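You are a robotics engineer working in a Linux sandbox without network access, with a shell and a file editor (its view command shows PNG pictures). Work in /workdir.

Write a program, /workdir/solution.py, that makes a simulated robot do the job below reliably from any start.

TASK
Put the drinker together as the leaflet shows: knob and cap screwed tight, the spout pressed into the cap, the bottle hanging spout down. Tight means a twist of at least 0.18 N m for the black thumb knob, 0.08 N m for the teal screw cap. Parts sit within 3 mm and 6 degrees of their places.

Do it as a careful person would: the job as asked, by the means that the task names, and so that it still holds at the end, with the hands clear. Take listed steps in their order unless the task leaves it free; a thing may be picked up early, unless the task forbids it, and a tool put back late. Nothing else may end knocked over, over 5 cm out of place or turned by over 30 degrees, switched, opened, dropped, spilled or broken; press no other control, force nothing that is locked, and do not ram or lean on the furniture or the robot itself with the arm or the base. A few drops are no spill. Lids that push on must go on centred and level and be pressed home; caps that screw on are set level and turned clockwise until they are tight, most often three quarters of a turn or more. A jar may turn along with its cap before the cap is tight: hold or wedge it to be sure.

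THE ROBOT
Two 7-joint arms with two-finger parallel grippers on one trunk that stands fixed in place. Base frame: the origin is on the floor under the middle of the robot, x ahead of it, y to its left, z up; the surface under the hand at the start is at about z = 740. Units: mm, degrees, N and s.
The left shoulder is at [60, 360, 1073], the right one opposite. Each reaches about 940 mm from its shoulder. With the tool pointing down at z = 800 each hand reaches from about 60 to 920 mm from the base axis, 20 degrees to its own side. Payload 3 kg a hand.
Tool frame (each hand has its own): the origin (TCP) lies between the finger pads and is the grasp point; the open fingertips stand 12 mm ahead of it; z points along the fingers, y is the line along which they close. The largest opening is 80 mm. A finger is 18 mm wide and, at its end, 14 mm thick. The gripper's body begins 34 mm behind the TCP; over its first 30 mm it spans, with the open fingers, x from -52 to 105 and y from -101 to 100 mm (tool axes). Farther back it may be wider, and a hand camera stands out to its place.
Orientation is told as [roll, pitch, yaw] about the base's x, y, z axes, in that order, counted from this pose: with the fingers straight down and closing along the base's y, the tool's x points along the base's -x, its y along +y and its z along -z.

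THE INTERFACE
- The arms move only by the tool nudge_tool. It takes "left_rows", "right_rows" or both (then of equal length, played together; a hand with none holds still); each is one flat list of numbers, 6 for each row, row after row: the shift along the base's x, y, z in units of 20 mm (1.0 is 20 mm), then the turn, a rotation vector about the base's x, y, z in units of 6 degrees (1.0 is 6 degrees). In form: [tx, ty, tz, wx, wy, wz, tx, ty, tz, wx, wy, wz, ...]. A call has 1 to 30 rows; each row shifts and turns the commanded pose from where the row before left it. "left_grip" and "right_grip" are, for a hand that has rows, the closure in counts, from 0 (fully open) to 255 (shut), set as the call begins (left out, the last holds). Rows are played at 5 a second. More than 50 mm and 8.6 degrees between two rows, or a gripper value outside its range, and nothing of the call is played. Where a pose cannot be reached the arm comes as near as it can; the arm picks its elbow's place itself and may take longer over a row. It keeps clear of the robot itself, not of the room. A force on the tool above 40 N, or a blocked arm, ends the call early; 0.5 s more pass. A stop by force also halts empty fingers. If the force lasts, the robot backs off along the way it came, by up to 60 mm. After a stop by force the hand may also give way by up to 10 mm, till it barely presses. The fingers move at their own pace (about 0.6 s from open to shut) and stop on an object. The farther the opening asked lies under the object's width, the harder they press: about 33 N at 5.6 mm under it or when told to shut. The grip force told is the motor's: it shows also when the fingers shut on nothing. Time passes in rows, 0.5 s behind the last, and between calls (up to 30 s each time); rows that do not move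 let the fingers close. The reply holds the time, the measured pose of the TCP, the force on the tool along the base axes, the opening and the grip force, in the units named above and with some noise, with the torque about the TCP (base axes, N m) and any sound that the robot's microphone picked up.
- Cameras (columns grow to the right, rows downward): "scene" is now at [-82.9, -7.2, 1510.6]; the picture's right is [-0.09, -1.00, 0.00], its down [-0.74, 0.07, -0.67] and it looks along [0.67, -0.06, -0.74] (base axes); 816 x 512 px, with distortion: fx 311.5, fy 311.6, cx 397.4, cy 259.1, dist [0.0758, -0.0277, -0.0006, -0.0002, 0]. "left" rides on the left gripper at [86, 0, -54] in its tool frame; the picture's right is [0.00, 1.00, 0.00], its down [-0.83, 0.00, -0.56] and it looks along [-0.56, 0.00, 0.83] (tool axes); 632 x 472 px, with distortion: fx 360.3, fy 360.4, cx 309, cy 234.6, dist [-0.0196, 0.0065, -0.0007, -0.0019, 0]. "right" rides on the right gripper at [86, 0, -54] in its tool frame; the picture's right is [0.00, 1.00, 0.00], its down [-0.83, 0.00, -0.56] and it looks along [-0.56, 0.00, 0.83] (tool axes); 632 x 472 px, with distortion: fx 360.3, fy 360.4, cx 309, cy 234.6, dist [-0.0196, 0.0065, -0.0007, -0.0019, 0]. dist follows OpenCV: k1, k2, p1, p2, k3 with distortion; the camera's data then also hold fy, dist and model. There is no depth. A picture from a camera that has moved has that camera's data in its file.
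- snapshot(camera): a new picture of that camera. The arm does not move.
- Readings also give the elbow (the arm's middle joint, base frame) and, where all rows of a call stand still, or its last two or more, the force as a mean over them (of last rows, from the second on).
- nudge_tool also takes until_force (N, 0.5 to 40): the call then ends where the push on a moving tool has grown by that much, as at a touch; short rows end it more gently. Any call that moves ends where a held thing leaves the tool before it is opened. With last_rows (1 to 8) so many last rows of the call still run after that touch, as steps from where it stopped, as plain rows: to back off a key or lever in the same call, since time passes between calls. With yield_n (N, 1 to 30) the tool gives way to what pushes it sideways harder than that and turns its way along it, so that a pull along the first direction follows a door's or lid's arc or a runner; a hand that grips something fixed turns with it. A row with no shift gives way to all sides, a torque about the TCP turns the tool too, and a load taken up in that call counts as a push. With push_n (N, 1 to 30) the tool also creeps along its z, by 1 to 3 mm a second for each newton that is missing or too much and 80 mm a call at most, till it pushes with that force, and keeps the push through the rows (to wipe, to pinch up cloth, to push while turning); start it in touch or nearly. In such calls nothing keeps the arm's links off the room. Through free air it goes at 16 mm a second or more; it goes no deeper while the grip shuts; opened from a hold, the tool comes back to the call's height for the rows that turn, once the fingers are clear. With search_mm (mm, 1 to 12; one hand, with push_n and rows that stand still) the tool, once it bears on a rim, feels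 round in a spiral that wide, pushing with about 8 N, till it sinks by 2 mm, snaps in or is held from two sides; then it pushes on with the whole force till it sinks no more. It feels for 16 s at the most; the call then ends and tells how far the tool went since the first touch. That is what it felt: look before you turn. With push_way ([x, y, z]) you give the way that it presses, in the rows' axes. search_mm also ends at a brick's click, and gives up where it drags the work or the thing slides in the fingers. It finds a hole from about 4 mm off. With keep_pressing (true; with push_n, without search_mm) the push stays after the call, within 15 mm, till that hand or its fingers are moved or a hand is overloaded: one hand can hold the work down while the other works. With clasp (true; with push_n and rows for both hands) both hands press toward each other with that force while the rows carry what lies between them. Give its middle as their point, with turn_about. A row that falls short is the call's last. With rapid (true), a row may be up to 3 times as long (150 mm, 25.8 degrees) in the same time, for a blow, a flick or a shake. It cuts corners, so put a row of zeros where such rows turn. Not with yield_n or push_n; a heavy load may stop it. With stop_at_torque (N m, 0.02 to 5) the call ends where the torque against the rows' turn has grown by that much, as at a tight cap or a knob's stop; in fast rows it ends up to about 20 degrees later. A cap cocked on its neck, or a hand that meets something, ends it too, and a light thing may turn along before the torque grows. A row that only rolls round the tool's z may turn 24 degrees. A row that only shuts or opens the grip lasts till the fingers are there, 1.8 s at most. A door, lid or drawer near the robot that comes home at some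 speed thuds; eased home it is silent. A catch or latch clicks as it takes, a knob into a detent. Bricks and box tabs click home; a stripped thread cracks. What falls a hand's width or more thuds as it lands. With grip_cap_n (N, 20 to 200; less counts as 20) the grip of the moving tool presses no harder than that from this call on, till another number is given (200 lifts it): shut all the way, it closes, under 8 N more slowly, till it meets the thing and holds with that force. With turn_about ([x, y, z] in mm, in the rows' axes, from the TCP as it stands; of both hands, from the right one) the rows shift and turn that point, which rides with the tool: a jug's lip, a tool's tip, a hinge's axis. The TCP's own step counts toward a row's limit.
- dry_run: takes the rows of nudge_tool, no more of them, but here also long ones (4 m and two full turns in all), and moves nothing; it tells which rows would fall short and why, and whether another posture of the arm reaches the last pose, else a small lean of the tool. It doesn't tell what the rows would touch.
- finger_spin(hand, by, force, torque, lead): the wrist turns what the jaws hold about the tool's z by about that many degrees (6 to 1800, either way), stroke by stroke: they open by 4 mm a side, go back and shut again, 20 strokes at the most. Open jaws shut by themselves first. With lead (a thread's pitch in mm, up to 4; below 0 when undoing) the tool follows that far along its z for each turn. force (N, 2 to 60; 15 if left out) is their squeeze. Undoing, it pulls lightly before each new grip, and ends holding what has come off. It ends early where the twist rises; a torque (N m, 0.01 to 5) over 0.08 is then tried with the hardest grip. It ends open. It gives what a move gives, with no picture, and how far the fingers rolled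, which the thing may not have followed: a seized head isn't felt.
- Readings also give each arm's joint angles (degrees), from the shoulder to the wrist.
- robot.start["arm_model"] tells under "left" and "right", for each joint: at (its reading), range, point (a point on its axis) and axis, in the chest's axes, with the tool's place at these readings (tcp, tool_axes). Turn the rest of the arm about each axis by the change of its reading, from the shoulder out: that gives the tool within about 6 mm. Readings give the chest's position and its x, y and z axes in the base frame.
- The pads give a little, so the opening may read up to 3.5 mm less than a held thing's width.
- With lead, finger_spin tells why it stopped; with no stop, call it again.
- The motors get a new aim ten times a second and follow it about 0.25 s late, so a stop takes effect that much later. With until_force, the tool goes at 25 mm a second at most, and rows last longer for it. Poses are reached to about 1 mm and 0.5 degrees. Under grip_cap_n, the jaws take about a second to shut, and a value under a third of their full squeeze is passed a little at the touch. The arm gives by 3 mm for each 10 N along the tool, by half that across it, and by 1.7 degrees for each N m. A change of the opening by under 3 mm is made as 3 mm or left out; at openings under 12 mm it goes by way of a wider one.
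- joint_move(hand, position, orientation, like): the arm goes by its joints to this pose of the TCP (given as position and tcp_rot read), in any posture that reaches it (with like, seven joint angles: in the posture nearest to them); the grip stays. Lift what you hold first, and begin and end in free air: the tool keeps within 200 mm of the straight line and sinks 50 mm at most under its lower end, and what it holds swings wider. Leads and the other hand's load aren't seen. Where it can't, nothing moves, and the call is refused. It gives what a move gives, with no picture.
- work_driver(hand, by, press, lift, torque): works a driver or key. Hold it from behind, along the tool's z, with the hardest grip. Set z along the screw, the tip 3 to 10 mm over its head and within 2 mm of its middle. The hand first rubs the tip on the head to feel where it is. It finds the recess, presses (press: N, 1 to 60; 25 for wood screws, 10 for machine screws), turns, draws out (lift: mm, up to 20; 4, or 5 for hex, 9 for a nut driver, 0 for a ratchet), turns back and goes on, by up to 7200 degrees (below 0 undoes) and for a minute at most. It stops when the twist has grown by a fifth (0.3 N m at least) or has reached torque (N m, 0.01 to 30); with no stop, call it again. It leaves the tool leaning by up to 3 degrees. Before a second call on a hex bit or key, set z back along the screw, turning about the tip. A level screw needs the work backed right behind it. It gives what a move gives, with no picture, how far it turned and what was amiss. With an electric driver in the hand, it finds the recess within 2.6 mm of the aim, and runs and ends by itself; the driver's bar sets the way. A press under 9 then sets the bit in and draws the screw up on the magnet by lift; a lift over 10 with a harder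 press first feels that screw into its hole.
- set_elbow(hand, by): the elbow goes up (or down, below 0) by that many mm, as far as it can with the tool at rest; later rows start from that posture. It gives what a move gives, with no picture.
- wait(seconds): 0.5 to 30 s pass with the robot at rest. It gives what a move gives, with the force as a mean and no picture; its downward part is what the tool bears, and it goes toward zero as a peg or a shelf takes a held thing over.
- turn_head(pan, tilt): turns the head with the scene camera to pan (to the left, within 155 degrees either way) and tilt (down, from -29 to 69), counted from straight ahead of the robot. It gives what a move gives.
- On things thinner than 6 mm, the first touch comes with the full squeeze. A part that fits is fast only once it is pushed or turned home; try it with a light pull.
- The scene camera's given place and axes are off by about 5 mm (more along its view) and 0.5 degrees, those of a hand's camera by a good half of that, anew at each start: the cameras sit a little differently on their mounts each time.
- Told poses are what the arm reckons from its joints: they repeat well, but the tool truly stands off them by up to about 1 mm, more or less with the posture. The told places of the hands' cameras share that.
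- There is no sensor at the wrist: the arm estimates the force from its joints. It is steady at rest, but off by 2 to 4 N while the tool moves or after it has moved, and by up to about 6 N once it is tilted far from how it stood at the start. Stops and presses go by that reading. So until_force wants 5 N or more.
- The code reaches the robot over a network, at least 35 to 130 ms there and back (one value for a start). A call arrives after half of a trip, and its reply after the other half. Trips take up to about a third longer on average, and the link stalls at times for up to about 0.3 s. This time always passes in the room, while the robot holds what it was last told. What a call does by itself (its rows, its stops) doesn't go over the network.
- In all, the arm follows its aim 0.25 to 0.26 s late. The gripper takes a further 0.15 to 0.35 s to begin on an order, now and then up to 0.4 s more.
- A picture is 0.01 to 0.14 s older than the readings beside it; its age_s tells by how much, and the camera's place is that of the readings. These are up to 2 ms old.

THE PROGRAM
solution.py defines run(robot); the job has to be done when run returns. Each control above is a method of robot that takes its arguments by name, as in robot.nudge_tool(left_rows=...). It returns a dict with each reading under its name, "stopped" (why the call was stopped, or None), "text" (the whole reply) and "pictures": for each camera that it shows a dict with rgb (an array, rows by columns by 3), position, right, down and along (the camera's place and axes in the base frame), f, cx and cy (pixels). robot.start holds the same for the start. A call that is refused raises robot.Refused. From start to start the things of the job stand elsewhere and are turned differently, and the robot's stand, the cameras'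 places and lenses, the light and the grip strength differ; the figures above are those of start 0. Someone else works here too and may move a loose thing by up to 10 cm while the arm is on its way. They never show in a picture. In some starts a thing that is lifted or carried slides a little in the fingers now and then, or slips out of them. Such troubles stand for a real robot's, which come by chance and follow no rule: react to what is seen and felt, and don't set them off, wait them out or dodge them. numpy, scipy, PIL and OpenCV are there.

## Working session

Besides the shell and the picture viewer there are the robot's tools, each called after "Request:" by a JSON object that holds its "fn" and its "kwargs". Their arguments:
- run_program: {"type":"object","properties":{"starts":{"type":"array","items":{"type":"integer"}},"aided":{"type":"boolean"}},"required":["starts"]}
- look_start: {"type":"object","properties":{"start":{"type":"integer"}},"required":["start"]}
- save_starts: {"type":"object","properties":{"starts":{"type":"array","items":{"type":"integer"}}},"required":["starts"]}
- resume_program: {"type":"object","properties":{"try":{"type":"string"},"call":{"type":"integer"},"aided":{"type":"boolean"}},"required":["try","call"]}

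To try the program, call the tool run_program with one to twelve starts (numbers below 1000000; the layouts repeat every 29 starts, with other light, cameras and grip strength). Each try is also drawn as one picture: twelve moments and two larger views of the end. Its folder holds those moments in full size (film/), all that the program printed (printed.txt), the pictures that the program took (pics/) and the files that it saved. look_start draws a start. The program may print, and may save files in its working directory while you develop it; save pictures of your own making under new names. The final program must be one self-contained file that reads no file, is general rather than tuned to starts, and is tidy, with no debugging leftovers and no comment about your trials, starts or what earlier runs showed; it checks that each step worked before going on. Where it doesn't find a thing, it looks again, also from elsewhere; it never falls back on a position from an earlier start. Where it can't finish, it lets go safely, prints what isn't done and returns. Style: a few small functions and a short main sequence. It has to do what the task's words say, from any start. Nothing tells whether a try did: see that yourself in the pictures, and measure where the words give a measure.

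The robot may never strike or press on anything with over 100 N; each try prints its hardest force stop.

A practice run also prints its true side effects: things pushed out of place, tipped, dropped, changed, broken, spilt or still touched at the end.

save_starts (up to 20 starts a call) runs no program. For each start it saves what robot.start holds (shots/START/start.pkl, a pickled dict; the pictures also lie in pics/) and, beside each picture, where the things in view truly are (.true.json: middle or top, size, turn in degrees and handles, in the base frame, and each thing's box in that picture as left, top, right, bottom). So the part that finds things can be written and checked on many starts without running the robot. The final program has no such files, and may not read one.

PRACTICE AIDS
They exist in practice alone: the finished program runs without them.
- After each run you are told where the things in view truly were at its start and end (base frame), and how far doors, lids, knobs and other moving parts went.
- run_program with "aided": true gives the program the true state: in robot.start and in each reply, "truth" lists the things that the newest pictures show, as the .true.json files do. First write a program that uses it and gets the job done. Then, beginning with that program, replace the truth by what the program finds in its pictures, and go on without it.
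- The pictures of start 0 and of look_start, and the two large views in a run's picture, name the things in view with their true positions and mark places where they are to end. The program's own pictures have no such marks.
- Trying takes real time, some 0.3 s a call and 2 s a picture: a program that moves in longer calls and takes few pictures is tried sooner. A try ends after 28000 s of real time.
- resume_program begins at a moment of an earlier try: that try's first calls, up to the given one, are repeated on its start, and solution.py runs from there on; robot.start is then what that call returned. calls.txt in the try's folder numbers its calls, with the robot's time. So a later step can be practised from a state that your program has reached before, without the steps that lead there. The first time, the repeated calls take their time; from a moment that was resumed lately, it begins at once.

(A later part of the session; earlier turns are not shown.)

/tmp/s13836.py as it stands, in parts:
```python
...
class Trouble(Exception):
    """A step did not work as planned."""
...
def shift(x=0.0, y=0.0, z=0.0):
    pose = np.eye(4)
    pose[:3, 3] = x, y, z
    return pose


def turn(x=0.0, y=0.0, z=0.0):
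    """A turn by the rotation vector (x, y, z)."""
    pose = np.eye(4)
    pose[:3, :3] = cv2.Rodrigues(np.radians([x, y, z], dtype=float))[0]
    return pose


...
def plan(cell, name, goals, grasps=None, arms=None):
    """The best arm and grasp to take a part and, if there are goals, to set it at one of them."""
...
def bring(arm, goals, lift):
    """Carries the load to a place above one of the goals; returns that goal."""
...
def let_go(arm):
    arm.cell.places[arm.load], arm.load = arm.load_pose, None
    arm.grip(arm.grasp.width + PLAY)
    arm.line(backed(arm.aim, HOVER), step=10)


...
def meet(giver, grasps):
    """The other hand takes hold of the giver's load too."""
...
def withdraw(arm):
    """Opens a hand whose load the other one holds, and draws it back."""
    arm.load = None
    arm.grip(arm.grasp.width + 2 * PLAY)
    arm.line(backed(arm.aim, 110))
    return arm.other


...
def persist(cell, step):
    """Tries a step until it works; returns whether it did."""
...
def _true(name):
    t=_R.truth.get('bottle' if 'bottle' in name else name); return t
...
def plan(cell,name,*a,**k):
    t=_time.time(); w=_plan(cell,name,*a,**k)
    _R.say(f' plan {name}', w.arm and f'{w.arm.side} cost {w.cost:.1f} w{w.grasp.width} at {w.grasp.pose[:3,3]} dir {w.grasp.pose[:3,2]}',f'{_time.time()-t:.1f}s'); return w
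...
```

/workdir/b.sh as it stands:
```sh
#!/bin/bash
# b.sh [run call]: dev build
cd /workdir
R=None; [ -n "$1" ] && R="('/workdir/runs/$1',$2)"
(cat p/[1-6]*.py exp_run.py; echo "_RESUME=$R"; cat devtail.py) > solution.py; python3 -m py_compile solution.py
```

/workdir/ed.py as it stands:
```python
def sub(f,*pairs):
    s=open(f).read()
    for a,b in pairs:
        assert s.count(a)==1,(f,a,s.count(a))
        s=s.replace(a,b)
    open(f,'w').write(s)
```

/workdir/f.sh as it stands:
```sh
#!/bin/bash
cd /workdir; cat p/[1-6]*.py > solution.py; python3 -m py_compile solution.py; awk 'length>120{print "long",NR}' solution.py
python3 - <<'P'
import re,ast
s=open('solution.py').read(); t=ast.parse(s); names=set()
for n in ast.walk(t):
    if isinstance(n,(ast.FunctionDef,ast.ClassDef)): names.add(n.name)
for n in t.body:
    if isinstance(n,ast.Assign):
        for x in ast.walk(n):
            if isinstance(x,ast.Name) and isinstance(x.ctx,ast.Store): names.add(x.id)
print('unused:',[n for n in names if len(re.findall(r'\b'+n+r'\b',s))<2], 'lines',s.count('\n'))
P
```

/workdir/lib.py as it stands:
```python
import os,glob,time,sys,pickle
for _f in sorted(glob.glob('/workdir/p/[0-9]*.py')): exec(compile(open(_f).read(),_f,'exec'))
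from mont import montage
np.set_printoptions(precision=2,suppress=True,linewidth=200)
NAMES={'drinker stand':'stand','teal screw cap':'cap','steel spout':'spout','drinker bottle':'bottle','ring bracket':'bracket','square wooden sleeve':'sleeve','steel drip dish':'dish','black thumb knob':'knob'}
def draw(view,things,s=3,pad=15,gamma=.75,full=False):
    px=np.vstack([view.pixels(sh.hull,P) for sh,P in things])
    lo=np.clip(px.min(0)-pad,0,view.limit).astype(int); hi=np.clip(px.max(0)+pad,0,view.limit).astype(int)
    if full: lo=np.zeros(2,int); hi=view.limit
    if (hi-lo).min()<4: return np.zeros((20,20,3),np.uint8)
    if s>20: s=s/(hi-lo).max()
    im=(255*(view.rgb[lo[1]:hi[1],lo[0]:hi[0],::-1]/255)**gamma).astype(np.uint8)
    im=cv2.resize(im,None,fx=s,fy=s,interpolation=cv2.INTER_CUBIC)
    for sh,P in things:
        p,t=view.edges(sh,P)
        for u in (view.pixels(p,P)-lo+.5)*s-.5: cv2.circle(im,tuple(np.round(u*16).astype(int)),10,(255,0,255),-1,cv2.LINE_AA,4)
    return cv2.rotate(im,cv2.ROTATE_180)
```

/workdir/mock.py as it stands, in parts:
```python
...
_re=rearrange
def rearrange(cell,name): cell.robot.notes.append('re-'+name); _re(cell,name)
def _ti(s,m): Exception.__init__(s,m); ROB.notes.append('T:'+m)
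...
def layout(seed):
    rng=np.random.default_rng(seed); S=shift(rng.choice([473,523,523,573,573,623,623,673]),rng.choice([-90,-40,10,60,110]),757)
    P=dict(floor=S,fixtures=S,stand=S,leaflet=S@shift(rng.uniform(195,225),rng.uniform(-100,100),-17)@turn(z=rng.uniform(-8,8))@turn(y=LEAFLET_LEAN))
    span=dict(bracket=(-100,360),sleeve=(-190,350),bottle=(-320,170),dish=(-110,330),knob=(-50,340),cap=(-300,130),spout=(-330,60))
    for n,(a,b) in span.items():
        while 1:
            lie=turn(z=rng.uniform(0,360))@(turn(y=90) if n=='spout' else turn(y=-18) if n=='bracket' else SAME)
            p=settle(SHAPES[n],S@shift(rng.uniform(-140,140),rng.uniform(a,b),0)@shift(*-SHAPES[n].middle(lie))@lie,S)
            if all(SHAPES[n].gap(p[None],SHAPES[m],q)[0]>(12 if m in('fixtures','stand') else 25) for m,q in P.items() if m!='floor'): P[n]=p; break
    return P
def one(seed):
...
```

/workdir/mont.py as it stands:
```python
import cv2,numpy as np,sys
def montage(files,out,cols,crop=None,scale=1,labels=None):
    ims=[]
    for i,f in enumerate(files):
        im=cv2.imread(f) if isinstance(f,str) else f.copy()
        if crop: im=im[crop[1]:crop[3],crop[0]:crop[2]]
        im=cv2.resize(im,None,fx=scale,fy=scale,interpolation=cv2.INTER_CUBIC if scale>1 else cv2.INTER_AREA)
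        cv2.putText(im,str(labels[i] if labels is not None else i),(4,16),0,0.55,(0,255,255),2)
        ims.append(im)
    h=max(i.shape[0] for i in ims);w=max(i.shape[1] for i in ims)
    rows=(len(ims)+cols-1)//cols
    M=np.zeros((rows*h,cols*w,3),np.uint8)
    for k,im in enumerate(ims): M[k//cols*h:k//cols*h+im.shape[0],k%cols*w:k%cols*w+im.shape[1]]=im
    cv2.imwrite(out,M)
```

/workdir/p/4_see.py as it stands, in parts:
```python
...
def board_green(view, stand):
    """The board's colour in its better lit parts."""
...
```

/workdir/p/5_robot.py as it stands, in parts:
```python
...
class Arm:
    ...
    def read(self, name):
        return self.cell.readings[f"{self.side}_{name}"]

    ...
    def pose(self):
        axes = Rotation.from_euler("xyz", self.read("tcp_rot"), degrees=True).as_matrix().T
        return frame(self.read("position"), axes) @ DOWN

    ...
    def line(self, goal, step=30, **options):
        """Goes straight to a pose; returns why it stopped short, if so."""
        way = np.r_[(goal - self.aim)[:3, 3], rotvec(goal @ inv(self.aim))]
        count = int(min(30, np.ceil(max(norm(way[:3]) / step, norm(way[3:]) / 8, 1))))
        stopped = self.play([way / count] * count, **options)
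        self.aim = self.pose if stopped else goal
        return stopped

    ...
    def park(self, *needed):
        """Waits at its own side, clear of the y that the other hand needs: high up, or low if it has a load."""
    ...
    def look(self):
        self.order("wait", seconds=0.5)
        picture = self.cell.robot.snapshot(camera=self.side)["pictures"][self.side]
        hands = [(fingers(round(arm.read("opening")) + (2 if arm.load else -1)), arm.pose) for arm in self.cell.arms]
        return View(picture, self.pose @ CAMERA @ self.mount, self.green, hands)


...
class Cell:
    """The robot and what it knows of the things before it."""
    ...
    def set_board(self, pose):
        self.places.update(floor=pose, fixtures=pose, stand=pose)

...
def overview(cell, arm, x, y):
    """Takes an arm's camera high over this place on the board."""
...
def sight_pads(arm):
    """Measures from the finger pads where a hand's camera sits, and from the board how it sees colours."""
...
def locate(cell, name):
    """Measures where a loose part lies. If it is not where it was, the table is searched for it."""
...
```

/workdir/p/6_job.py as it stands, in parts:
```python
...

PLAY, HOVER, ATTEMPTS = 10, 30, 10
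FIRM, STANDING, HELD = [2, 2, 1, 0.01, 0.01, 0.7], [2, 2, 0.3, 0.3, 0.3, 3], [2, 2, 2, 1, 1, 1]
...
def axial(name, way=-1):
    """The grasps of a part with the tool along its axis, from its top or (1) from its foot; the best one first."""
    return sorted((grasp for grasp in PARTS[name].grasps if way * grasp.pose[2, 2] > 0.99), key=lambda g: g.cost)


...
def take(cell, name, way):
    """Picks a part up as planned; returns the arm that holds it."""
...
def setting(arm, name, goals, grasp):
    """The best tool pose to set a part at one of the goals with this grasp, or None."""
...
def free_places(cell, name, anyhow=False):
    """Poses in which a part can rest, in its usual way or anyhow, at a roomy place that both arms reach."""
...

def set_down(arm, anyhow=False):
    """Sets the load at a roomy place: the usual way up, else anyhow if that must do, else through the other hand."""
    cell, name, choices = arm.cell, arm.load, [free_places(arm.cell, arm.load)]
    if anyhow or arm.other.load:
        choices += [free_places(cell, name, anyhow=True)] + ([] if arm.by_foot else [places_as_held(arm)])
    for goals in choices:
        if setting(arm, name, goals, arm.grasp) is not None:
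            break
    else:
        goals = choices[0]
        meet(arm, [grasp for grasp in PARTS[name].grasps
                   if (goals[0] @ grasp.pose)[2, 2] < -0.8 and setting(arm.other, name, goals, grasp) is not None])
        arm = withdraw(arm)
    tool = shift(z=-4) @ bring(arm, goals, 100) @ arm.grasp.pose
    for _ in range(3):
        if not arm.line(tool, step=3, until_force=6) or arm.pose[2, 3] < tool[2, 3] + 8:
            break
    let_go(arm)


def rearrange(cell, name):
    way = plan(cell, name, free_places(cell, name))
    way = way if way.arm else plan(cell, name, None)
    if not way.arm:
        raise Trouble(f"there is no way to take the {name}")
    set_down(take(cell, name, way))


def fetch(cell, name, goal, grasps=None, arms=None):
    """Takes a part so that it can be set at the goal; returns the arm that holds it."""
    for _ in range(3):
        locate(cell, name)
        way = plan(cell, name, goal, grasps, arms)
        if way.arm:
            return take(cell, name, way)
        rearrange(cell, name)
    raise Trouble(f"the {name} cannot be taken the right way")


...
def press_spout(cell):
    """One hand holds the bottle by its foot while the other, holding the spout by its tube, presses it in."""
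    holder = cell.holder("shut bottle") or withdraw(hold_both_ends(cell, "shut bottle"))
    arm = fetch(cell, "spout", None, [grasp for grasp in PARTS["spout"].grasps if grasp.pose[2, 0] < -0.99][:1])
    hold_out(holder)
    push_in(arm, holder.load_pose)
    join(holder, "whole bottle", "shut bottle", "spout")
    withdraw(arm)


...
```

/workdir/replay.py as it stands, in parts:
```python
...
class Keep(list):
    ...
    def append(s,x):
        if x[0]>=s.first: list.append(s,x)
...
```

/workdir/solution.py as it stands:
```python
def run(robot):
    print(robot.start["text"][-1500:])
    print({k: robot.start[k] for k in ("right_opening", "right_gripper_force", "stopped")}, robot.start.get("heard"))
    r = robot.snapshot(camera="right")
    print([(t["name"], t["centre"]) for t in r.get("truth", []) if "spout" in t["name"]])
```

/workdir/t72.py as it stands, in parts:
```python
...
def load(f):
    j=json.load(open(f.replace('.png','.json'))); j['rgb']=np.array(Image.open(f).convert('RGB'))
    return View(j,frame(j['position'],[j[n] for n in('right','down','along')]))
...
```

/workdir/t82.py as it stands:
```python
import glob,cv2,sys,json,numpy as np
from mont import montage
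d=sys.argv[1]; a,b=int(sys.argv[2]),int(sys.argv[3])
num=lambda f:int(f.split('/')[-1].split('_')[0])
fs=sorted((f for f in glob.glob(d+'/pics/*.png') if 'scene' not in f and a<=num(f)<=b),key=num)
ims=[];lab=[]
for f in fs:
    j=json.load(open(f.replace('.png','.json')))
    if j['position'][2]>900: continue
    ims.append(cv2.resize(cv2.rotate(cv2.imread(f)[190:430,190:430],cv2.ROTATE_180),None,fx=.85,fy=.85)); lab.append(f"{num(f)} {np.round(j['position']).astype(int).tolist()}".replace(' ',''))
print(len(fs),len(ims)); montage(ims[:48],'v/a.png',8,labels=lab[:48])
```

Request:
{"fn": "resume_program", "kwargs": {"try": "045_start823", "call": 390, "aided": true}}

```text
start 823: the program ran to its end; ended at 856 s after 1 calls; force stops 0; side effects: drinker bottle is still touched; drinker spout is still touched; picture: runs/048_start823/film.png
truly, at the start (base frame, mm): steel drip dish middle [733.0, 5.0, 764.0], turned 96.0 degrees; square wooden sleeve middle [750.0, -143.0, 785.0], turned -148.0 degrees; ring bracket middle [629.0, 301.0, 766.0], turned -171.0 degrees; drinker bottle middle [677.0, 76.0, 807.0], turned -163.0 degrees; black thumb knob middle [754.0, 228.0, 765.0], turned 122.0 degrees; teal screw cap middle [686.0, -327.0, 769.0], turned -141.0 degrees; steel spout middle [517.0, -76.0, 765.0], turned -143.0 degrees; drinker stand middle [623.0, -40.0, 814.0], turned -90.0 degrees; drinker kit board middle [623.0, -40.0, 759.0], turned -90.0 degrees; drinker leaflet middle [912.0, -143.0, 873.0], turned -87.0 degrees
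truly, at the end (base frame, mm): steel drip dish middle [607.0, -39.0, 778.0], turned -99.0 degrees; square wooden sleeve middle [662.0, -40.0, 799.0], turned -91.0 degrees; ring bracket middle [629.0, -39.0, 843.0], turned -91.0 degrees; drinker bottle middle [580.0, 148.0, 1022.0], turned 0.0 degrees; black thumb knob middle [661.0, -40.0, 867.0], turned 82.0 degrees; teal screw cap middle [580.0, 100.0, 1022.0], turned 0.0 degrees; steel spout middle [581.0, 4.0, 1024.0], turned 0.0 degrees; drinker stand middle [623.0, -40.0, 814.0], turned -91.0 degrees; drinker kit board middle [623.0, -40.0, 759.0], turned -90.0 degrees; drinker leaflet middle [912.0, -143.0, 873.0], turned -87.0 degrees
time_s: 855.7
left_position: [580.3, 170.1, 1022.3]
left_tcp_rot: [-55.2, -89.8, -34.8]
left_ft_force: [-6.9, 5.5, 2.4]
left_moment: [0.05, 0.01, 0.81]
left_opening: 41.0
left_gripper_force: 22.9
left_joint angles: [-2.5, 17.0, 0.4, 126.1, 88.2, 91.0, -142.9]
left_elbow: [231.0, 367.0, 1351.0]
right_position: [577.5, -3.5, 1031.2]
right_tcp_rot: [29.7, -1.1, -90.2]
right_ft_force: [0.9, -0.3, -0.3]
right_moment: [0.11, 0.03, 0.34]
right_opening: 6.1
right_gripper_force: 23.4
right_joint angles: [30.7, 8.0, 5.8, 121.5, -37.3, 32.0, -204.9]
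right_elbow: [163.0, -289.0, 1374.1]
chest position: [-0.0, -0.2, 1072.9]
chest axes: [[1.0, 0.0, 0.0], [0.0, 1.0, 0.0001], [0.0, -0.0001, 1.0]]
head pan, tilt: [3.1, 46.4]
{'right_opening': 6.1, 'right_gripper_force': 23.4, 'stopped': None} None
[('steel spout', [581.0, 4.0, 1024.0])]
```

```bash
cd /workdir; ./f.sh; python3 t82.py runs/045_start819 400 1200
```

```text
unused: ['run'] lines 1588
50 12
```

View /workdir/v/a.png

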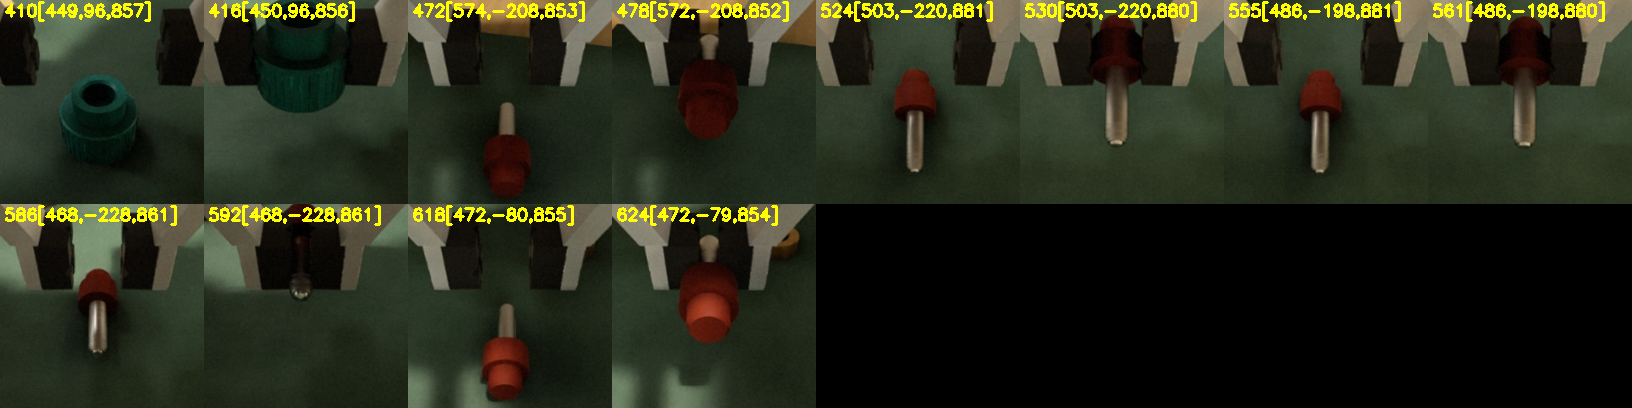

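```bash
cd /workdir; python3 - <<'E'
from ed import sub
sub('p/6_job.py',
("PLAY, HOVER, ATTEMPTS = 10, 30, 10","PLAY, HOVER, ATTEMPTS = 10, 30, 15"),
('''def set_down(arm, anyhow=False):
    """Sets the load at a roomy place: the usual way up, else anyhow if that must do, else through the other hand."""
    cell, name, choices = arm.cell, arm.load, [free_places(arm.cell, arm.load)]
''','''def set_down(arm, anyhow=False, wanted=()):
    """Sets the load at a roomy place, the usual way up and if possible so turned that a wanted grasp can be had.

    Where this hand cannot do that, it sets the load down anyhow if that must do, or else hands it over.
    """
    cell, name, usual = arm.cell, arm.load, free_places(arm.cell, arm.load)
    choices = [[pose for pose in usual if any(setting(arm, name, pose, grasp) is not None for grasp in wanted)], usual]
'''),
("        goals = choices[0]\n","        goals = usual\n"),
("def rearrange(cell, name):","def rearrange(cell, name, wanted=()):"),
("    set_down(take(cell, name, way))","    set_down(take(cell, name, way), wanted=wanted)"),
('''            return take(cell, name, way)
        rearrange(cell, name)''','''            return take(cell, name, way)
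        rearrange(cell, name, grasps or ())'''),
('''    arm = fetch(cell, "spout", None, [grasp for grasp in PARTS["spout"].grasps if grasp.pose[2, 0] < -0.99][:1])
''','''    across = [grasp for grasp in PARTS["spout"].grasps if grasp.pose[2, 0] < -0.99]
    arm = fetch(cell, "spout", None, [across[0], axial("spout")[0]])
'''))
sub('mock.py',("def rearrange(cell,name): cell.robot.notes.append('re-'+name); _re(cell,name)","def rearrange(cell,name,*a): cell.robot.notes.append('re-'+name); _re(cell,name,*a)"),
("(turn(y=90) if n=='spout' else","((SAME if seed%2 and seed>=100 else turn(y=90)) if n=='spout' else"))
E
./f.sh; python3 - <<'E'
exec(open("/workdir/lib.py").read())
g=axial('spout')[0]; print(g.width,g.cost,g.pose)
E
(timeout 560 python3 mock.py 100 116 > m0.txt & timeout 560 python3 mock.py 116 132 > m1.txt; wait); cat m0.txt m1.txt | cut -c1-220
```

```text
unused: ['run'] lines 1593
6 9.0 [[-1.  0.  0. -0.]
 [ 0.  1.  0.  0.]
 [-0.  0. -1. 35.]
 [ 0.  0.  0.  1.]]
100 [623. 110.] OK 210 28s {'re-bottle': 1}
101 [523. 110.] OK 188 28s 
102 [573. -90.] OK 193 20s 
103 [573. -40.] OK 229 43s {'re-knob': 1, 're-bottle': 1}
104 [623. 110.] OK 188 20s 
105 [523.  60.] OK 208 38s {'re-spout': 1}
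106 [573. 110.] OK 228 37s {'re-bottle': 1, 're-spout': 1}
107 [473.  60.] OK 208 26s {'re-knob': 1}
108 [473. 110.] OK 211 33s {'re-knob': 1, "unreach right [ 440.  -84. 1138.] [ 30.  -0. -90.] in ['press_spout', 'withdraw', 'line', 'play']": 1}
109 [573.  10.] OK 188 23s 
110 [573. 110.] OK 206 23s {'re-cap': 1}
111 [573. -90.] OK 195 21s 
112 [523. -90.] OK 190 25s 
113 [523. -90.] OK 192 25s 
114 [523.  60.] OK 188 21s 
115 [623.  60.] OK 211 22s {'re-bottle': 1}
116 [523. -90.] OK 250 39s {'re-bottle': 1, 're-cap': 1, 're-spout': 1}
117 [523. 110.] OK 213 27s {'re-cap': 1}
118 [573. 110.] OK 209 20s {'re-bottle': 1}
119 [573. 110.] OK 186 19s 
120 [523. 110.] OK 206 40s {'re-knob': 1, "unreach right [ 606.  226. 1012.] [ 0. -0. 41.] in ['hold_out', 'travel', 'line', 'play']": 1}
121 [523.  60.] OK 211 34s {'re-knob': 1}
122 [623. 110.] OK 187 24s {"unreach left [ 735.  -67. 1012.] [  0.  -0. -26.] in ['hold_out', 'travel', 'line', 'play']": 1}
123 [473.  60.] OK 191 18s 
```

```bash
cd /workdir; cat > exp_run.py <<'E'

def _stand_spout(cell):
    locate(cell,'spout')
    if cell.places['spout'][2,2]>.9: return
    gs=[Grasp(shift(0,0,34)@turn(y=t)@DOWN@shift(z=-6.5),6,0) for t in (-65,-60,-55,55,60,65)]
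    goals=np.array([p for p in free_places(cell,'spout',True) if p[2,2]>.9])
    way=plan(cell,'spout',goals,gs)
    if not way.arm:
        rearrange(cell,'spout',gs); raise Trouble('test: turn first')
    arm=take(cell,'spout',way)
    tool=shift(z=-2)@bring(arm,goals,60)@arm.grasp.pose
    arm.line(tool,step=2,until_force=5); let_go(arm); raise Trouble('test: stood')
STEPS={k:v for k,v in [list(STEPS.items())[0],('test',_stand_spout)]+list(STEPS.items())[1:]}
E
./b.sh; cat > t83.py <<'E'
exec(open('mock.py').read().split("if __name__")[0]); exec(open('exp_run.py').read())
STEPS=dict(list(STEPS.items())[:2])
for s in range(4): one(s)
E
timeout 300 python3 t83.py
```

```text
0 [623.  60.] FAIL test 333 126s {'re-spout': 15, 'T:test: turn first': 15}
1 [573.  10.] FAIL test 331 152s {'re-spout': 15, 'T:test: turn first': 15}
```

```bash
cd /workdir; cat > exp_run.py <<'E'

def run(robot):
    import pickle
    old=pickle.load(open('/workdir/runs/046_start823/log.pkl','rb'))[0][2]
    robot.start=dict(old,**robot.start); robot.start['arm_model']=old['arm_model']
    cell=Cell(robot); S=shift(623,-40,757); cell.set_board(S); L,R=cell.arms
    cell.places.update(dish=S@shift(RING_X,0,BASE_TOP),sleeve=S@shift(POST_X,0,BASE_TOP),bracket=S@shift(POST_X,0,SLEEVE_TOP),knob=S@shift(POST_X,0,BRACKET_TOP))
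    cell.loose=['spout','shut bottle']; L.load='shut bottle'; L.grasp=axial('shut bottle',1)[0]
    L.park(); L.green=board_green(L.look(),S)
    overview(cell,R,0,-180); sight_pads(R); R.look(); print(_true('spout'))
    todo=list(STEPS)[-2:]
    while todo and persist(cell,STEPS[todo[0]]): todo.pop(0)
    persist(cell,retire); print('left',todo)
E
./b.sh
```

```text
(no output)
```

Request:
{"fn": "resume_program", "kwargs": {"try": "045_start823", "call": 468, "aided": true}}

```text
start 823: the program ran to its end; ended at 1217 s after 142 calls; force stops 0; side effects: none; picture: runs/049_start823/film.png
truly, at the start (base frame, mm): steel drip dish middle [733.0, 5.0, 764.0], turned 96.0 degrees; square wooden sleeve middle [750.0, -143.0, 785.0], turned -148.0 degrees; ring bracket middle [629.0, 301.0, 766.0], turned -171.0 degrees; drinker bottle middle [677.0, 76.0, 807.0], turned -163.0 degrees; black thumb knob middle [754.0, 228.0, 765.0], turned 122.0 degrees; teal screw cap middle [686.0, -327.0, 769.0], turned -141.0 degrees; steel spout middle [517.0, -76.0, 765.0], turned -143.0 degrees; drinker stand middle [623.0, -40.0, 814.0], turned -90.0 degrees; drinker kit board middle [623.0, -40.0, 759.0], turned -90.0 degrees; drinker leaflet middle [912.0, -143.0, 873.0], turned -87.0 degrees
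truly, at the end (base frame, mm): steel drip dish middle [607.0, -39.0, 778.0], turned -99.0 degrees; square wooden sleeve middle [662.0, -40.0, 799.0], turned -91.0 degrees; ring bracket middle [629.0, -39.0, 843.0], turned -91.0 degrees; drinker bottle middle [608.0, -39.0, 889.0], turned 92.0 degrees; black thumb knob middle [661.0, -40.0, 867.0], turned 82.0 degrees; steel spout middle [608.0, -39.0, 815.0], turned -120.0 degrees
{'name': 'steel spout', 'centre': [667.0, -325.0, 766.0], 'size': [17.0, 17.0, 42.0], 'yaw': -32.0, 'tilt': 90, 'foot_top_z': [754.0, 778.0]}
Trouble: the spout does not go into its place
left []
real 388s cpu 18s
```

```bash
cd /workdir; grep -n -B14 -A3 "TROUBLE" runs/049_start823/trace.txt | sed -E 's/ M \[[^]]*\]//; s/ +/ /g' | cut -c1-260; cat > exp_run.py <<'E'

def _stand_spout(cell):
    locate(cell,'spout')
    if cell.places['spout'][2,2]>.9: return
    g=[Grasp(shift(0,0,11)@g.pose@shift(*(inv(g.pose)@shift(0,0,-13))[:3,3]*0)@SAME,16.5,0)._replace(pose=shift(z=-2)@g.pose) for g in PARTS['spout'].grasps if g.width==16.5 and g.pose[2,0]<-.99]
    arm=fetch(cell,'spout',None,g[:1])
    a=axial('spout')[0]; a=a._replace(pose=shift(z=4)@a.pose)
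    meet(arm,[a]); arm=withdraw(arm)
    goals=np.array([p for p in free_places(cell,'spout',True) if p[2,2]>.9])
    tool=shift(z=-2)@bring(arm,goals,60)@arm.grasp.pose
    arm.line(tool,step=2,until_force=5); let_go(arm); raise Trouble('test: stood')
STEPS={k:v for k,v in [list(STEPS.items())[0],('test',_stand_spout)]+list(STEPS.items())[1:]}
E
./b.sh; cat > t83.py <<'E'
exec(open('mock.py').read().split("if __name__")[0]); exec(open('exp_run.py').read())
STEPS=dict(list(STEPS.items())[:2]); ATTEMPTS=3
for s in range(6): one(s)
E
timeout 300 python3 t83.py
```

```text
32- in hand shut bottle: origin [ -2.1 1.7 -28.6] change [-2.1 1.7 -1.6] turn [ 0. -0.7 -0. ]
33- #47 1038s joint r [ 574.3 -2.1 1021.4] [ 45. 0.5 -90.2] F [ 1.5 -1. -0.3] op 5.8 
34- #48 1039s joint r [ 574.1 47.9 1022. ] [ 45. 0.5 -89.7] F [1. 0.2 0.3] op 5.8 
35- @50 judge spout n0 v1 score 0.30 err [-0.9 0.9 0.4] tilt 90/92 at [ 580. 55. 1017.] 0.4s
36- in hand spout: origin [28.7 0.1 7. ] change [0.3 0.1 0.5] turn [-0. -0.5 0.1]
37- @50 judge shut bottle n1 v1 score 0.16 err [-1.5 0.9 -0.5] tilt 90/91 at [ 580. 148. 1020.] 0.0s
38- #51 1041s joint r [ 574.2 54.2 1023.9] [ 45. 0.5 -89.7] F [ 1.6 -0.3 0.6] op 5.8 
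39- @53 judge spout n0 v1 score 0.31 err [-1. 0.3 0.8] tilt 90/92 at [ 580. 62. 1018.] 0.5s
40- in hand spout: origin [28.9 0.1 7.1] change [0.1 0.1 0.1] turn [-0. 0.1 0.1]
41- @53 judge shut bottle n1 v1 score 0.18 err [-1.9 1.3 -0.3] tilt 90/91 at [ 580. 148. 1020.] 0.0s
42- #54 1044s joint r [ 572.8 54. 1023.6] [ 45. 0.5 -89.7] F [ 2. -0.2 0.4] op 5.8 
43- #55 1046s nudge r [ 573.4 61.9 1022.9] [ 45. 0.5 -89.7] F [ 0.5 -0.3 -0.1] op 5.8 {'until_force': 6} stopped in row 7 (right hand): touch
44- #56 1063s nudge r [ 575.5 67.7 1020.7] [ 43.1 -0.3 -90.2] F [-0.3 -7.9 1. ] op 6.1 {'push_n': 10, 'push_way': [-0.001855279285636337, 0.9999294875823549, 0.011729356421462734], 'search_mm': 4} the right tool went since the first touch: [1.8, 3.3, -2.4]
45- #57 1064s nudge r [ 576.1 69.1 1020.4] [ 43.1 -0.4 -90.3] F [ -0.7 -10.5 1.5] op 6.1 {'until_force': 6} 
46:!! TROUBLE the spout does not go into its place
47- #58 1066s nudge r [ 574. 3.4 1019.9] [ 43.1 -0.2 -90. ] F [ 0.8 -0.2 0. ] op 6.1 
48- #59 1069s joint l [554.7 224.4 967.6] [-27.4 55.9 44.5] F [-3.7 3.6 3.1] op 41.0 
49- #60 1070s joint l [571.5 310.4 952.6] [-18.3 24.1 26. ] F [-3.4 1.1 1.3] op 41.0 
0 [623.  60.] OK 73 7s {'T:the other hand cannot take the spout': 1, 'T:test: stood': 1}
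1 [573.  10.] FAIL test 92 8s {'T:the other hand cannot take the spout': 2, 'T:test: stood': 1}
2 [623. -40.] FAIL test 88 10s {'T:the other hand cannot take the spout': 2, 'T:test: stood': 1}
3 [623. -90.] FAIL test 112 11s {'re-spout': 1, 'T:the other hand cannot take the spout': 2, 'T:test: stood': 1}
4 [623. 110.] FAIL test 93 9s {'T:the other hand cannot take the spout': 2, 'T:test: stood': 1}
5 [623. 110.] OK 72 6s {'T:the other hand cannot take the spout': 1, 'T:test: stood': 1}
```

Request:
{"fn": "run_program", "kwargs": {"starts": [839,831,813], "aided": true}}

```text
start 839: the program ran to its end; ended at 1230 s after 613 calls; force stops 0; side effects: none; picture: runs/050_start839/film.png
truly, at the start (base frame, mm): steel drip dish middle [682.0, 0.0, 764.0], turned 162.0 degrees; square wooden sleeve middle [629.0, 380.0, 785.0], turned 87.0 degrees; ring bracket middle [544.0, 198.0, 766.0], turned 54.0 degrees; drinker bottle middle [609.0, -272.0, 807.0], turned 45.0 degrees; black thumb knob middle [546.0, -34.0, 765.0], turned -113.0 degrees; teal screw cap middle [634.0, -109.0, 769.0], turned 135.0 degrees; steel spout middle [507.0, -189.0, 765.0], turned -164.0 degrees; drinker stand middle [573.0, 60.0, 814.0], turned -90.0 degrees; drinker kit board middle [573.0, 60.0, 759.0], turned -90.0 degrees
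truly, at the end (base frame, mm): steel drip dish middle [557.0, 60.0, 778.0], turned 2.0 degrees; square wooden sleeve middle [611.0, 59.0, 799.0], turned 89.0 degrees; ring bracket middle [578.0, 60.0, 843.0], turned -91.0 degrees; drinker bottle middle [557.0, 61.0, 889.0], turned -99.0 degrees; black thumb knob middle [611.0, 59.0, 867.0], turned 149.0 degrees; steel spout middle [557.0, 61.0, 815.0], turned -65.0 degrees
Trouble: the other hand cannot take the spout
Trouble: the spout is no longer where it was
Trouble: test: stood
Trouble: the dish slipped out of the fingers
Trouble: the sleeve slipped out of the fingers
Trouble: the sleeve slipped out of the fingers
The drinker is put together.
real 1226s cpu 102s

start 831: the program ran to its end; ended at 1073 s after 511 calls; force stops 0; side effects: none; picture: runs/050_start831/film.png
truly, at the start (base frame, mm): steel drip dish middle [440.0, 107.0, 764.0], turned -64.0 degrees; square wooden sleeve middle [510.0, 223.0, 785.0], turned 91.0 degrees; ring bracket middle [394.0, -77.0, 754.0], turned 90.0 degrees; drinker bottle middle [499.0, -334.0, 807.0], turned -14.0 degrees; black thumb knob middle [557.0, 296.0, 765.0], turned -145.0 degrees; teal screw cap middle [646.0, 57.0, 769.0], turned -127.0 degrees; steel spout middle [582.0, -197.0, 765.0], turned 32.0 degrees; drinker stand middle [523.0, -40.0, 814.0], turned -90.0 degrees; drinker kit board middle [523.0, -40.0, 759.0], turned -90.0 degrees; drinker leaflet middle [817.0, -67.0, 873.0], turned -95.0 degrees
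truly, at the end (base frame, mm): steel drip dish middle [507.0, -39.0, 778.0], turned -170.0 degrees; square wooden sleeve middle [561.0, -41.0, 799.0], turned 89.0 degrees; ring bracket middle [528.0, -40.0, 843.0], turned -91.0 degrees; drinker bottle middle [508.0, -40.0, 889.0], turned -50.0 degrees; black thumb knob middle [561.0, -41.0, 867.0], turned 127.0 degrees; steel spout middle [508.0, -40.0, 815.0], turned -152.0 degrees
Trouble: the other hand cannot take the spout
Trouble: test: stood
The drinker is put together.
real 1069s cpu 82s

start 813: the program ran to its end; ended at 1339 s after 679 calls; force stops 0; side effects: none; picture: runs/050_start813/film.png
truly, at the start (base frame, mm): steel drip dish middle [434.0, 132.0, 764.0], turned 58.0 degrees; square wooden sleeve middle [404.0, -116.0, 785.0], turned -90.0 degrees; ring bracket middle [592.0, 301.0, 766.0], turned -96.0 degrees; drinker bottle middle [461.0, -187.0, 807.0], turned -41.0 degrees; black thumb knob middle [619.0, -47.0, 765.0], turned -31.0 degrees; teal screw cap middle [388.0, 47.0, 769.0], turned 22.0 degrees; steel spout middle [658.0, -209.0, 765.0], turned 23.0 degrees; drinker stand middle [523.0, -40.0, 814.0], turned -90.0 degrees; drinker kit board middle [523.0, -40.0, 759.0], turned -90.0 degrees; drinker leaflet middle [832.0, -20.0, 873.0], turned -96.0 degrees
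truly, at the end (base frame, mm): steel drip dish middle [507.0, -39.0, 778.0], turned -62.0 degrees; square wooden sleeve middle [561.0, -40.0, 799.0], turned 89.0 degrees; ring bracket middle [528.0, -40.0, 843.0], turned -91.0 degrees; drinker bottle middle [508.0, -39.0, 889.0], turned -19.0 degrees; black thumb knob middle [561.0, -41.0, 867.0], turned -59.0 degrees; steel spout middle [508.0, -39.0, 815.0], turned -145.0 degrees
Trouble: the other hand cannot take the spout
Trouble: the spout is no longer where it was
Trouble: test: stood
Trouble: the sleeve slipped out of the fingers
Trouble: the other hand cannot take the sleeve
The drinker is put together.
real 1403s cpu 136s
```

```bash
cd /workdir; for s in 839 831 813; do echo == $s; n=$(grep -n "plan spout" runs/050_start$s/trace.txt | tail -1 | cut -d: -f1); sed -n "$((n-1)),$((n+38))p" runs/050_start$s/trace.txt | grep -E "spout|shut bottle|until_force|snap" | sed -E 's/ M \[[^]]*\]//; s/ +/ /g' | cut -c1-200; done; echo; grep -E "sleeve" runs/050_start813/trace.txt | cut -c1-150
```

```text
== 839
 @551 judge spout n9 v2 score 0.34 err [-0.6 -0.4 -0.3] tilt 0/0 at [ 481. -101. 778.] 0.4s
 plan spout right cost 15.1 w6 at [-0. 0. 35.] dir [ 0. 0. -1.] 0.1s
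 @556 judge spout n1 v1 score 0.28 err [-0.8 -0.4 -0.2] tilt 0/0 at [ 481. -101. 778.] 0.2s
 #558 1155s nudge r [ 480.8 -101.3 792.1] [ 0. -0.1 30.4] F [2.9 0.1 0.5] op 16.0 {'until_force': 8} 
 @562 judge spout n0 v1 score 0.30 err [-1.1 -0.8 0. ] tilt 0/0 at [ 481. -101. 807.] 0.5s
 in hand spout: origin [ 0.6 0. 34.9] change [ 0. 0. -0.] turn [-0. -0. -0.]
 @570 judge shut bottle n0 v1 score 0.52 err [ 0.1 -1.5 -0. ] tilt 90/89 at [ 542. -52. 1022.] 0.4s
 in hand shut bottle: origin [ -0.1 0.1 -26.7] change [-0.1 0.1 0.1] turn [ 0.1 0.2 -0. ]
 @576 judge spout n0 v1 score 0.39 err [-0.3 0.2 0.7] tilt 90/90 at [ 543. -147. 1021.] 0.5s
 in hand spout: origin [ 0.6 0. 34.9] change [-0.1 0. -0. ] turn [-0.1 -0.2 -0. ]
 @576 judge shut bottle n1 v1 score 0.50 err [ 0.4 0.3 -0.2] tilt 89/89 at [ 542. -52. 1022.] 0.1s
 @579 judge spout n0 v1 score 0.33 err [-0.5 0.3 0.5] tilt 89/89 at [ 543. -139. 1022.] 0.5s
 in hand spout: origin [ 0.5 0. 34.9] change [-0.1 -0. 0. ] turn [ 0. -0.3 0. ]
 @579 judge shut bottle n1 v1 score 0.47 err [ 0.2 -0. -0.2] tilt 89/89 at [ 542. -52. 1022.] 0.1s
 #581 1183s nudge r [ 542.2 -140.4 1022.5] [88.7 59.9 -0.9] F [2.1 0.8 4.5] op 6.1 {'until_force': 6} stopped in row 7 (right hand): touch
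 #582 1187s nudge r [ 544.3 -128.1 1022. ] [88.2 59.9 -1.8] F [2.9 1.4 3.4] op 6.1 {'until_force': 22} heard: snap | stopped in row 15 (right hand): touch
== 831
 @447 judge spout n8 v2 score 0.39 err [ 0.1 -0.6 -0.2] tilt 0/0 at [ 555. -200. 778.] 0.4s
 plan spout right cost 14.3 w6 at [-0. 0. 35.] dir [ 0. 0. -1.] 0.1s
 @452 judge spout n1 v1 score 0.33 err [ 0. -0.4 -0. ] tilt 0/0 at [ 555. -200. 778.] 0.1s
 #454 978s nudge r [ 554.7 -199.9 792.2] [-0.2 -0.2 14.8] F [2.1 1.4 0.4] op 15.7 {'until_force': 8} 
 @458 judge spout n0 v1 score 0.32 err [ 0.1 -0.9 -0.3] tilt 1/0 at [ 555. -199. 808.] 0.6s
 in hand spout: origin [-0. -0. 35.] change [ 0.1 -0. 0.2] turn [ 0. -0.3 0. ]
 @466 judge shut bottle n0 v1 score 0.51 err [0.3 0.4 0.3] tilt 90/90 at [ 494. 149. 1023.] 0.4s
 in hand shut bottle: origin [ 1.3 0. -30.3] change [ 1.6 0. -3.2] turn [ 0.1 0. -0. ]
 @472 judge spout n0 v1 score 0.44 err [ 0.1 -0.6 -0.6] tilt 90/91 at [ 495. 57. 1024.] 0.4s
 in hand spout: origin [ 0.1 -0.1 35. ] change [ 0.1 -0. 0. ] turn [-0.1 0. -0. ]
 @472 judge shut bottle n1 v1 score 0.33 err [-0. 1. -1.] tilt 88/90 at [ 494. 149. 1023.] 0.1s
 @475 judge spout n0 v1 score 0.43 err [-0.4 -0.5 -0.4] tilt 88/89 at [ 494. 63. 1025.] 0.6s
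 in hand spout: origin [ 0.1 -0.1 34.9] change [ 0. 0. -0.] turn [-0.1 0. -0. ]
 @475 judge shut bottle n1 v1 score 0.32 err [ 0. 0.8 -1. ] tilt 88/90 at [ 494. 149. 1023.] 0.1s
 #477 1006s nudge r [ 494.5 55.2 1025.6] [86.4 60.1 -3.2] F [ 3.2 -0.9 1.1] op 6.1 {'until_force': 6} stopped in row 6 (right hand): touch
 #479 1023s nudge r [ 494.3 65.2 1020.6] [86.3 60. -4.2] F [3.1 0.3 1.9] op 6.4 {'until_force': 6} 
 #480 1026s nudge r [ 497.6 78.4 1020.2] [86.1 60. -4.6] F [ 2.8 -0.1 1. ] op 6.4 {'until_force': 22} heard: snap | stopped in row 14 (right hand): touch
== 813
 @617 judge spout n8 v2 score 0.44 err [ 0.4 -0.3 0.1] tilt 0/0 at [ 614. -199. 778.] 0.4s
 plan spout right cost 12.6 w6 at [-0. 0. 35.] dir [ 0. 0. -1.] 0.2s
 @622 judge spout n1 v1 score 0.35 err [-0. -0.1 0.3] tilt 0/0 at [ 614. -199. 778.] 0.2s
 #624 1260s nudge r [ 613.7 -199.2 792.3] [ 0.1 -0.1 14.9] F [-0.6 0.1 -0.1] op 15.5 {'until_force': 8} 
 @628 judge spout n0 v1 score 0.35 err [-0.2 0. 0.2] tilt 0/0 at [ 614. -199. 808.] 0.5s
 in hand spout: origin [-0.2 -0.1 34.8] change [ 0.1 -0.1 0.1] turn [ 0. -0.2 0. ]
 @636 judge shut bottle n0 v1 score 0.37 err [-0.1 -1.5 -0. ] tilt 91/90 at [ 493. 148. 1023.] 0.6s
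 in hand shut bottle: origin [ 0.9 0. -26.6] change [0.5 0. 0.1] turn [ 0. -0.8 0. ]
 @642 judge spout n0 v1 score 0.43 err [-0.3 -0.1 1.1] tilt 91/91 at [ 493. 54. 1021.] 0.4s
 in hand spout: origin [-0.1 -0.1 34.9] change [0.1 0. 0. ] turn [0. 0.1 0. ]
 @642 judge shut bottle n1 v1 score 0.54 err [-0.2 -0.2 -0.3] tilt 90/90 at [ 494. 148. 1023.] 0.1s
 @645 judge spout n0 v1 score 0.43 err [-0.4 -0.1 0.8] tilt 90/90 at [ 494. 61. 1022.] 0.6s
 in hand spout: origin [-0.1 -0. 34.8] change [ 0. 0. -0.] turn [-0. -0. -0.]
 @645 judge shut bottle n1 v1 score 0.54 err [-0.1 -0.2 -0.4] tilt 90/90 at [ 494. 148. 1023.] 0.1s
 #647 1289s nudge r [ 494.2 61. 1022.4] [90.6 59.9 0.6] F [ 3.5 -6.1 -2. ] op 6.1 {'until_force': 6} 
 #648 1292s nudge r [ 497.9 73.6 1020.4] [90.3 60. 0.1] F [ 3.7 -3. -2.5] op 6.3 {'until_force': 22} heard: snap | stopped in row 14 (right hand): touch

 @17 judge sleeve n6 v2 score 0.46 err [ 2.8  0.2 -2.7] tilt 0/0 at [ 404. -116.  785.] 0.2s
 @45 judge sleeve n1 v2 score 0.50 err [-0.7 -0.6 -1.9] tilt 1/0 at [ 404. -116.  785.] 0.1s
 @52 judge sleeve n1 v2 score 0.57 err [-0.4 -0.3 -1.8] tilt 0/0 at [ 404. -116.  785.] 0.0s
 @65 judge sleeve n1 v2 score 0.57 err [-0.  -0.2 -0.7] tilt 0/0 at [ 404. -116.  785.] 0.0s
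 @100 judge sleeve n1 v2 score 0.55 err [ 0.1  0.1 -1. ] tilt 0/0 at [ 404. -116.  785.] 0.1s
 @113 judge sleeve n1 v2 score 0.58 err [-0.1 -0.3 -1.4] tilt 0/0 at [ 404. -116.  785.] 0.0s
 @134 judge sleeve n1 v2 score 0.58 err [-0.  -0.  -0.5] tilt 0/0 at [ 404. -116.  785.] 0.1s
 @147 judge sleeve n1 v2 score 0.58 err [-0.1 -0.5 -0.3] tilt 0/0 at [ 404. -116.  785.] 0.1s
 @207 judge sleeve n1 v2 score 0.57 err [-0.6 -0.  -1.2] tilt 0/0 at [ 404. -116.  785.] 0.1s
 @220 judge sleeve n1 v2 score 0.56 err [-0.1 -0.  -1.3] tilt 0/0 at [ 404. -116.  785.] 0.1s
 @260 judge sleeve n1 v2 score 0.54 err [-0.2 -0.3 -1.3] tilt 0/0 at [ 404. -116.  785.] 0.1s
 @267 judge sleeve n15 v2 score 0.60 err [0.2 0.  0.4] tilt 0/0 at [ 404. -116.  785.] 0.8s
 plan sleeve right cost 8.2 w24 at [ 2.1  0.  49.1] dir [-0.7  0.  -0.7] 5.0s
 @272 judge sleeve n1 v1 score 0.40 err [ 0.3 -0.   0.1] tilt 0/0 at [ 404. -116.  785.] 0.2s
 @278 judge sleeve n0 v1 score 0.27 err [ 0.4 -0.9  0.8] tilt 4/4 at [ 404. -114.  794.] 0.7s
 in hand sleeve: origin [-49.3  -0.3  48.2] change [-16.4  -0.3  12.2] turn [ 0.2 -3.8  0.1]
 @283 judge sleeve n0 v1 score 0.43 err [-0.8 -0.4  1.8] tilt 0/0 at [562. -40. 908.] 0.5s
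 in hand sleeve: origin [-49.3  -0.4  48.1] change [-0.1 -0.  -0. ] turn [ 0.  -0.1  0.1]
!! TROUBLE the sleeve slipped out of the fingers
 @293 judge sleeve n12 v2 score 0.26 err [-0.3 -0.6  0.5] tilt 92/107 at [526.  19. 781.] 0.6s
 @300 judge sleeve n15 v2 score 0.44 err [-0.6 -0.1  0.4] tilt 107/107 at [526.  19. 781.] 1.0s
 plan sleeve None 4.3s
 plan sleeve None 6.1s
 plan sleeve left cost 18.5 w24 at [-5.8  0.  48.6] dir [ 1.   0.  -0.3] 3.9s
 @305 judge sleeve n1 v1 score 0.52 err [-0.7 -0.3  0.1] tilt 107/107 at [526.  19. 781.] 0.1s
 @311 judge sleeve n0 v1 score 0.53 err [-1.  -0.3 -0.4] tilt 107/107 at [526.  19. 811.] 0.5s
 in hand sleeve: origin [45.6 -0.2 18.3] change [-0.2 -0.2  0.1] turn [ 0.   0.1 -0.2]
 @328 judge sleeve n0 v1 score 0.79 err [-0.7 -1.3  0.6] tilt 15/15 at [ 494.  160. 1003.] 0.4s
 in hand sleeve: origin [45.6 -0.2 18.3] change [0.  0.  0.1] turn [ 0.   0.1 -0. ]
!! TROUBLE the other hand cannot take the sleeve
 @354 judge sleeve n1 v2 score 0.62 err [-0.1 -1.   0.5] tilt 88/90 at [494. 121. 769.] 0.0s
 @361 judge sleeve n15 v2 score 0.56 err [-0.4 -0.4  0. ] tilt 90/90 at [494. 121. 769.] 0.8s
 plan sleeve right cost 29.2 w24 at [-4.2  0.  51.2] dir [ 0.7  0.  -0.7] 3.1s
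 @367 judge sleeve n1 v1 score 0.86 err [ 0.  -0.2 -0.1] tilt 90/90 at [494. 121. 769.] 0.1s
 @373 judge sleeve n0 v1 score 0.86 err [-0.4  0.5  0.1] tilt 90/90 at [494. 120. 798.] 0.3s
 in hand sleeve: origin [33.2  0.2 39.3] change [-0.   0.2 -0.1] turn [-0.1  0.1  0.2]
 @380 judge sleeve n0 v1 score 0.84 err [0.2 1.  0.5] tilt 0/180 at [561. -41. 909.] 0.4s
 in hand sleeve: origin [33.1  0.2 39.2] change [-0.  -0.  -0.1] turn [0.  0.1 0. ]
 @391 judge sleeve n2 v2 score 0.37 err [ 0.3 -0.4  0.2] tilt 0/180 at [561. -39. 799.] 0.4s
```

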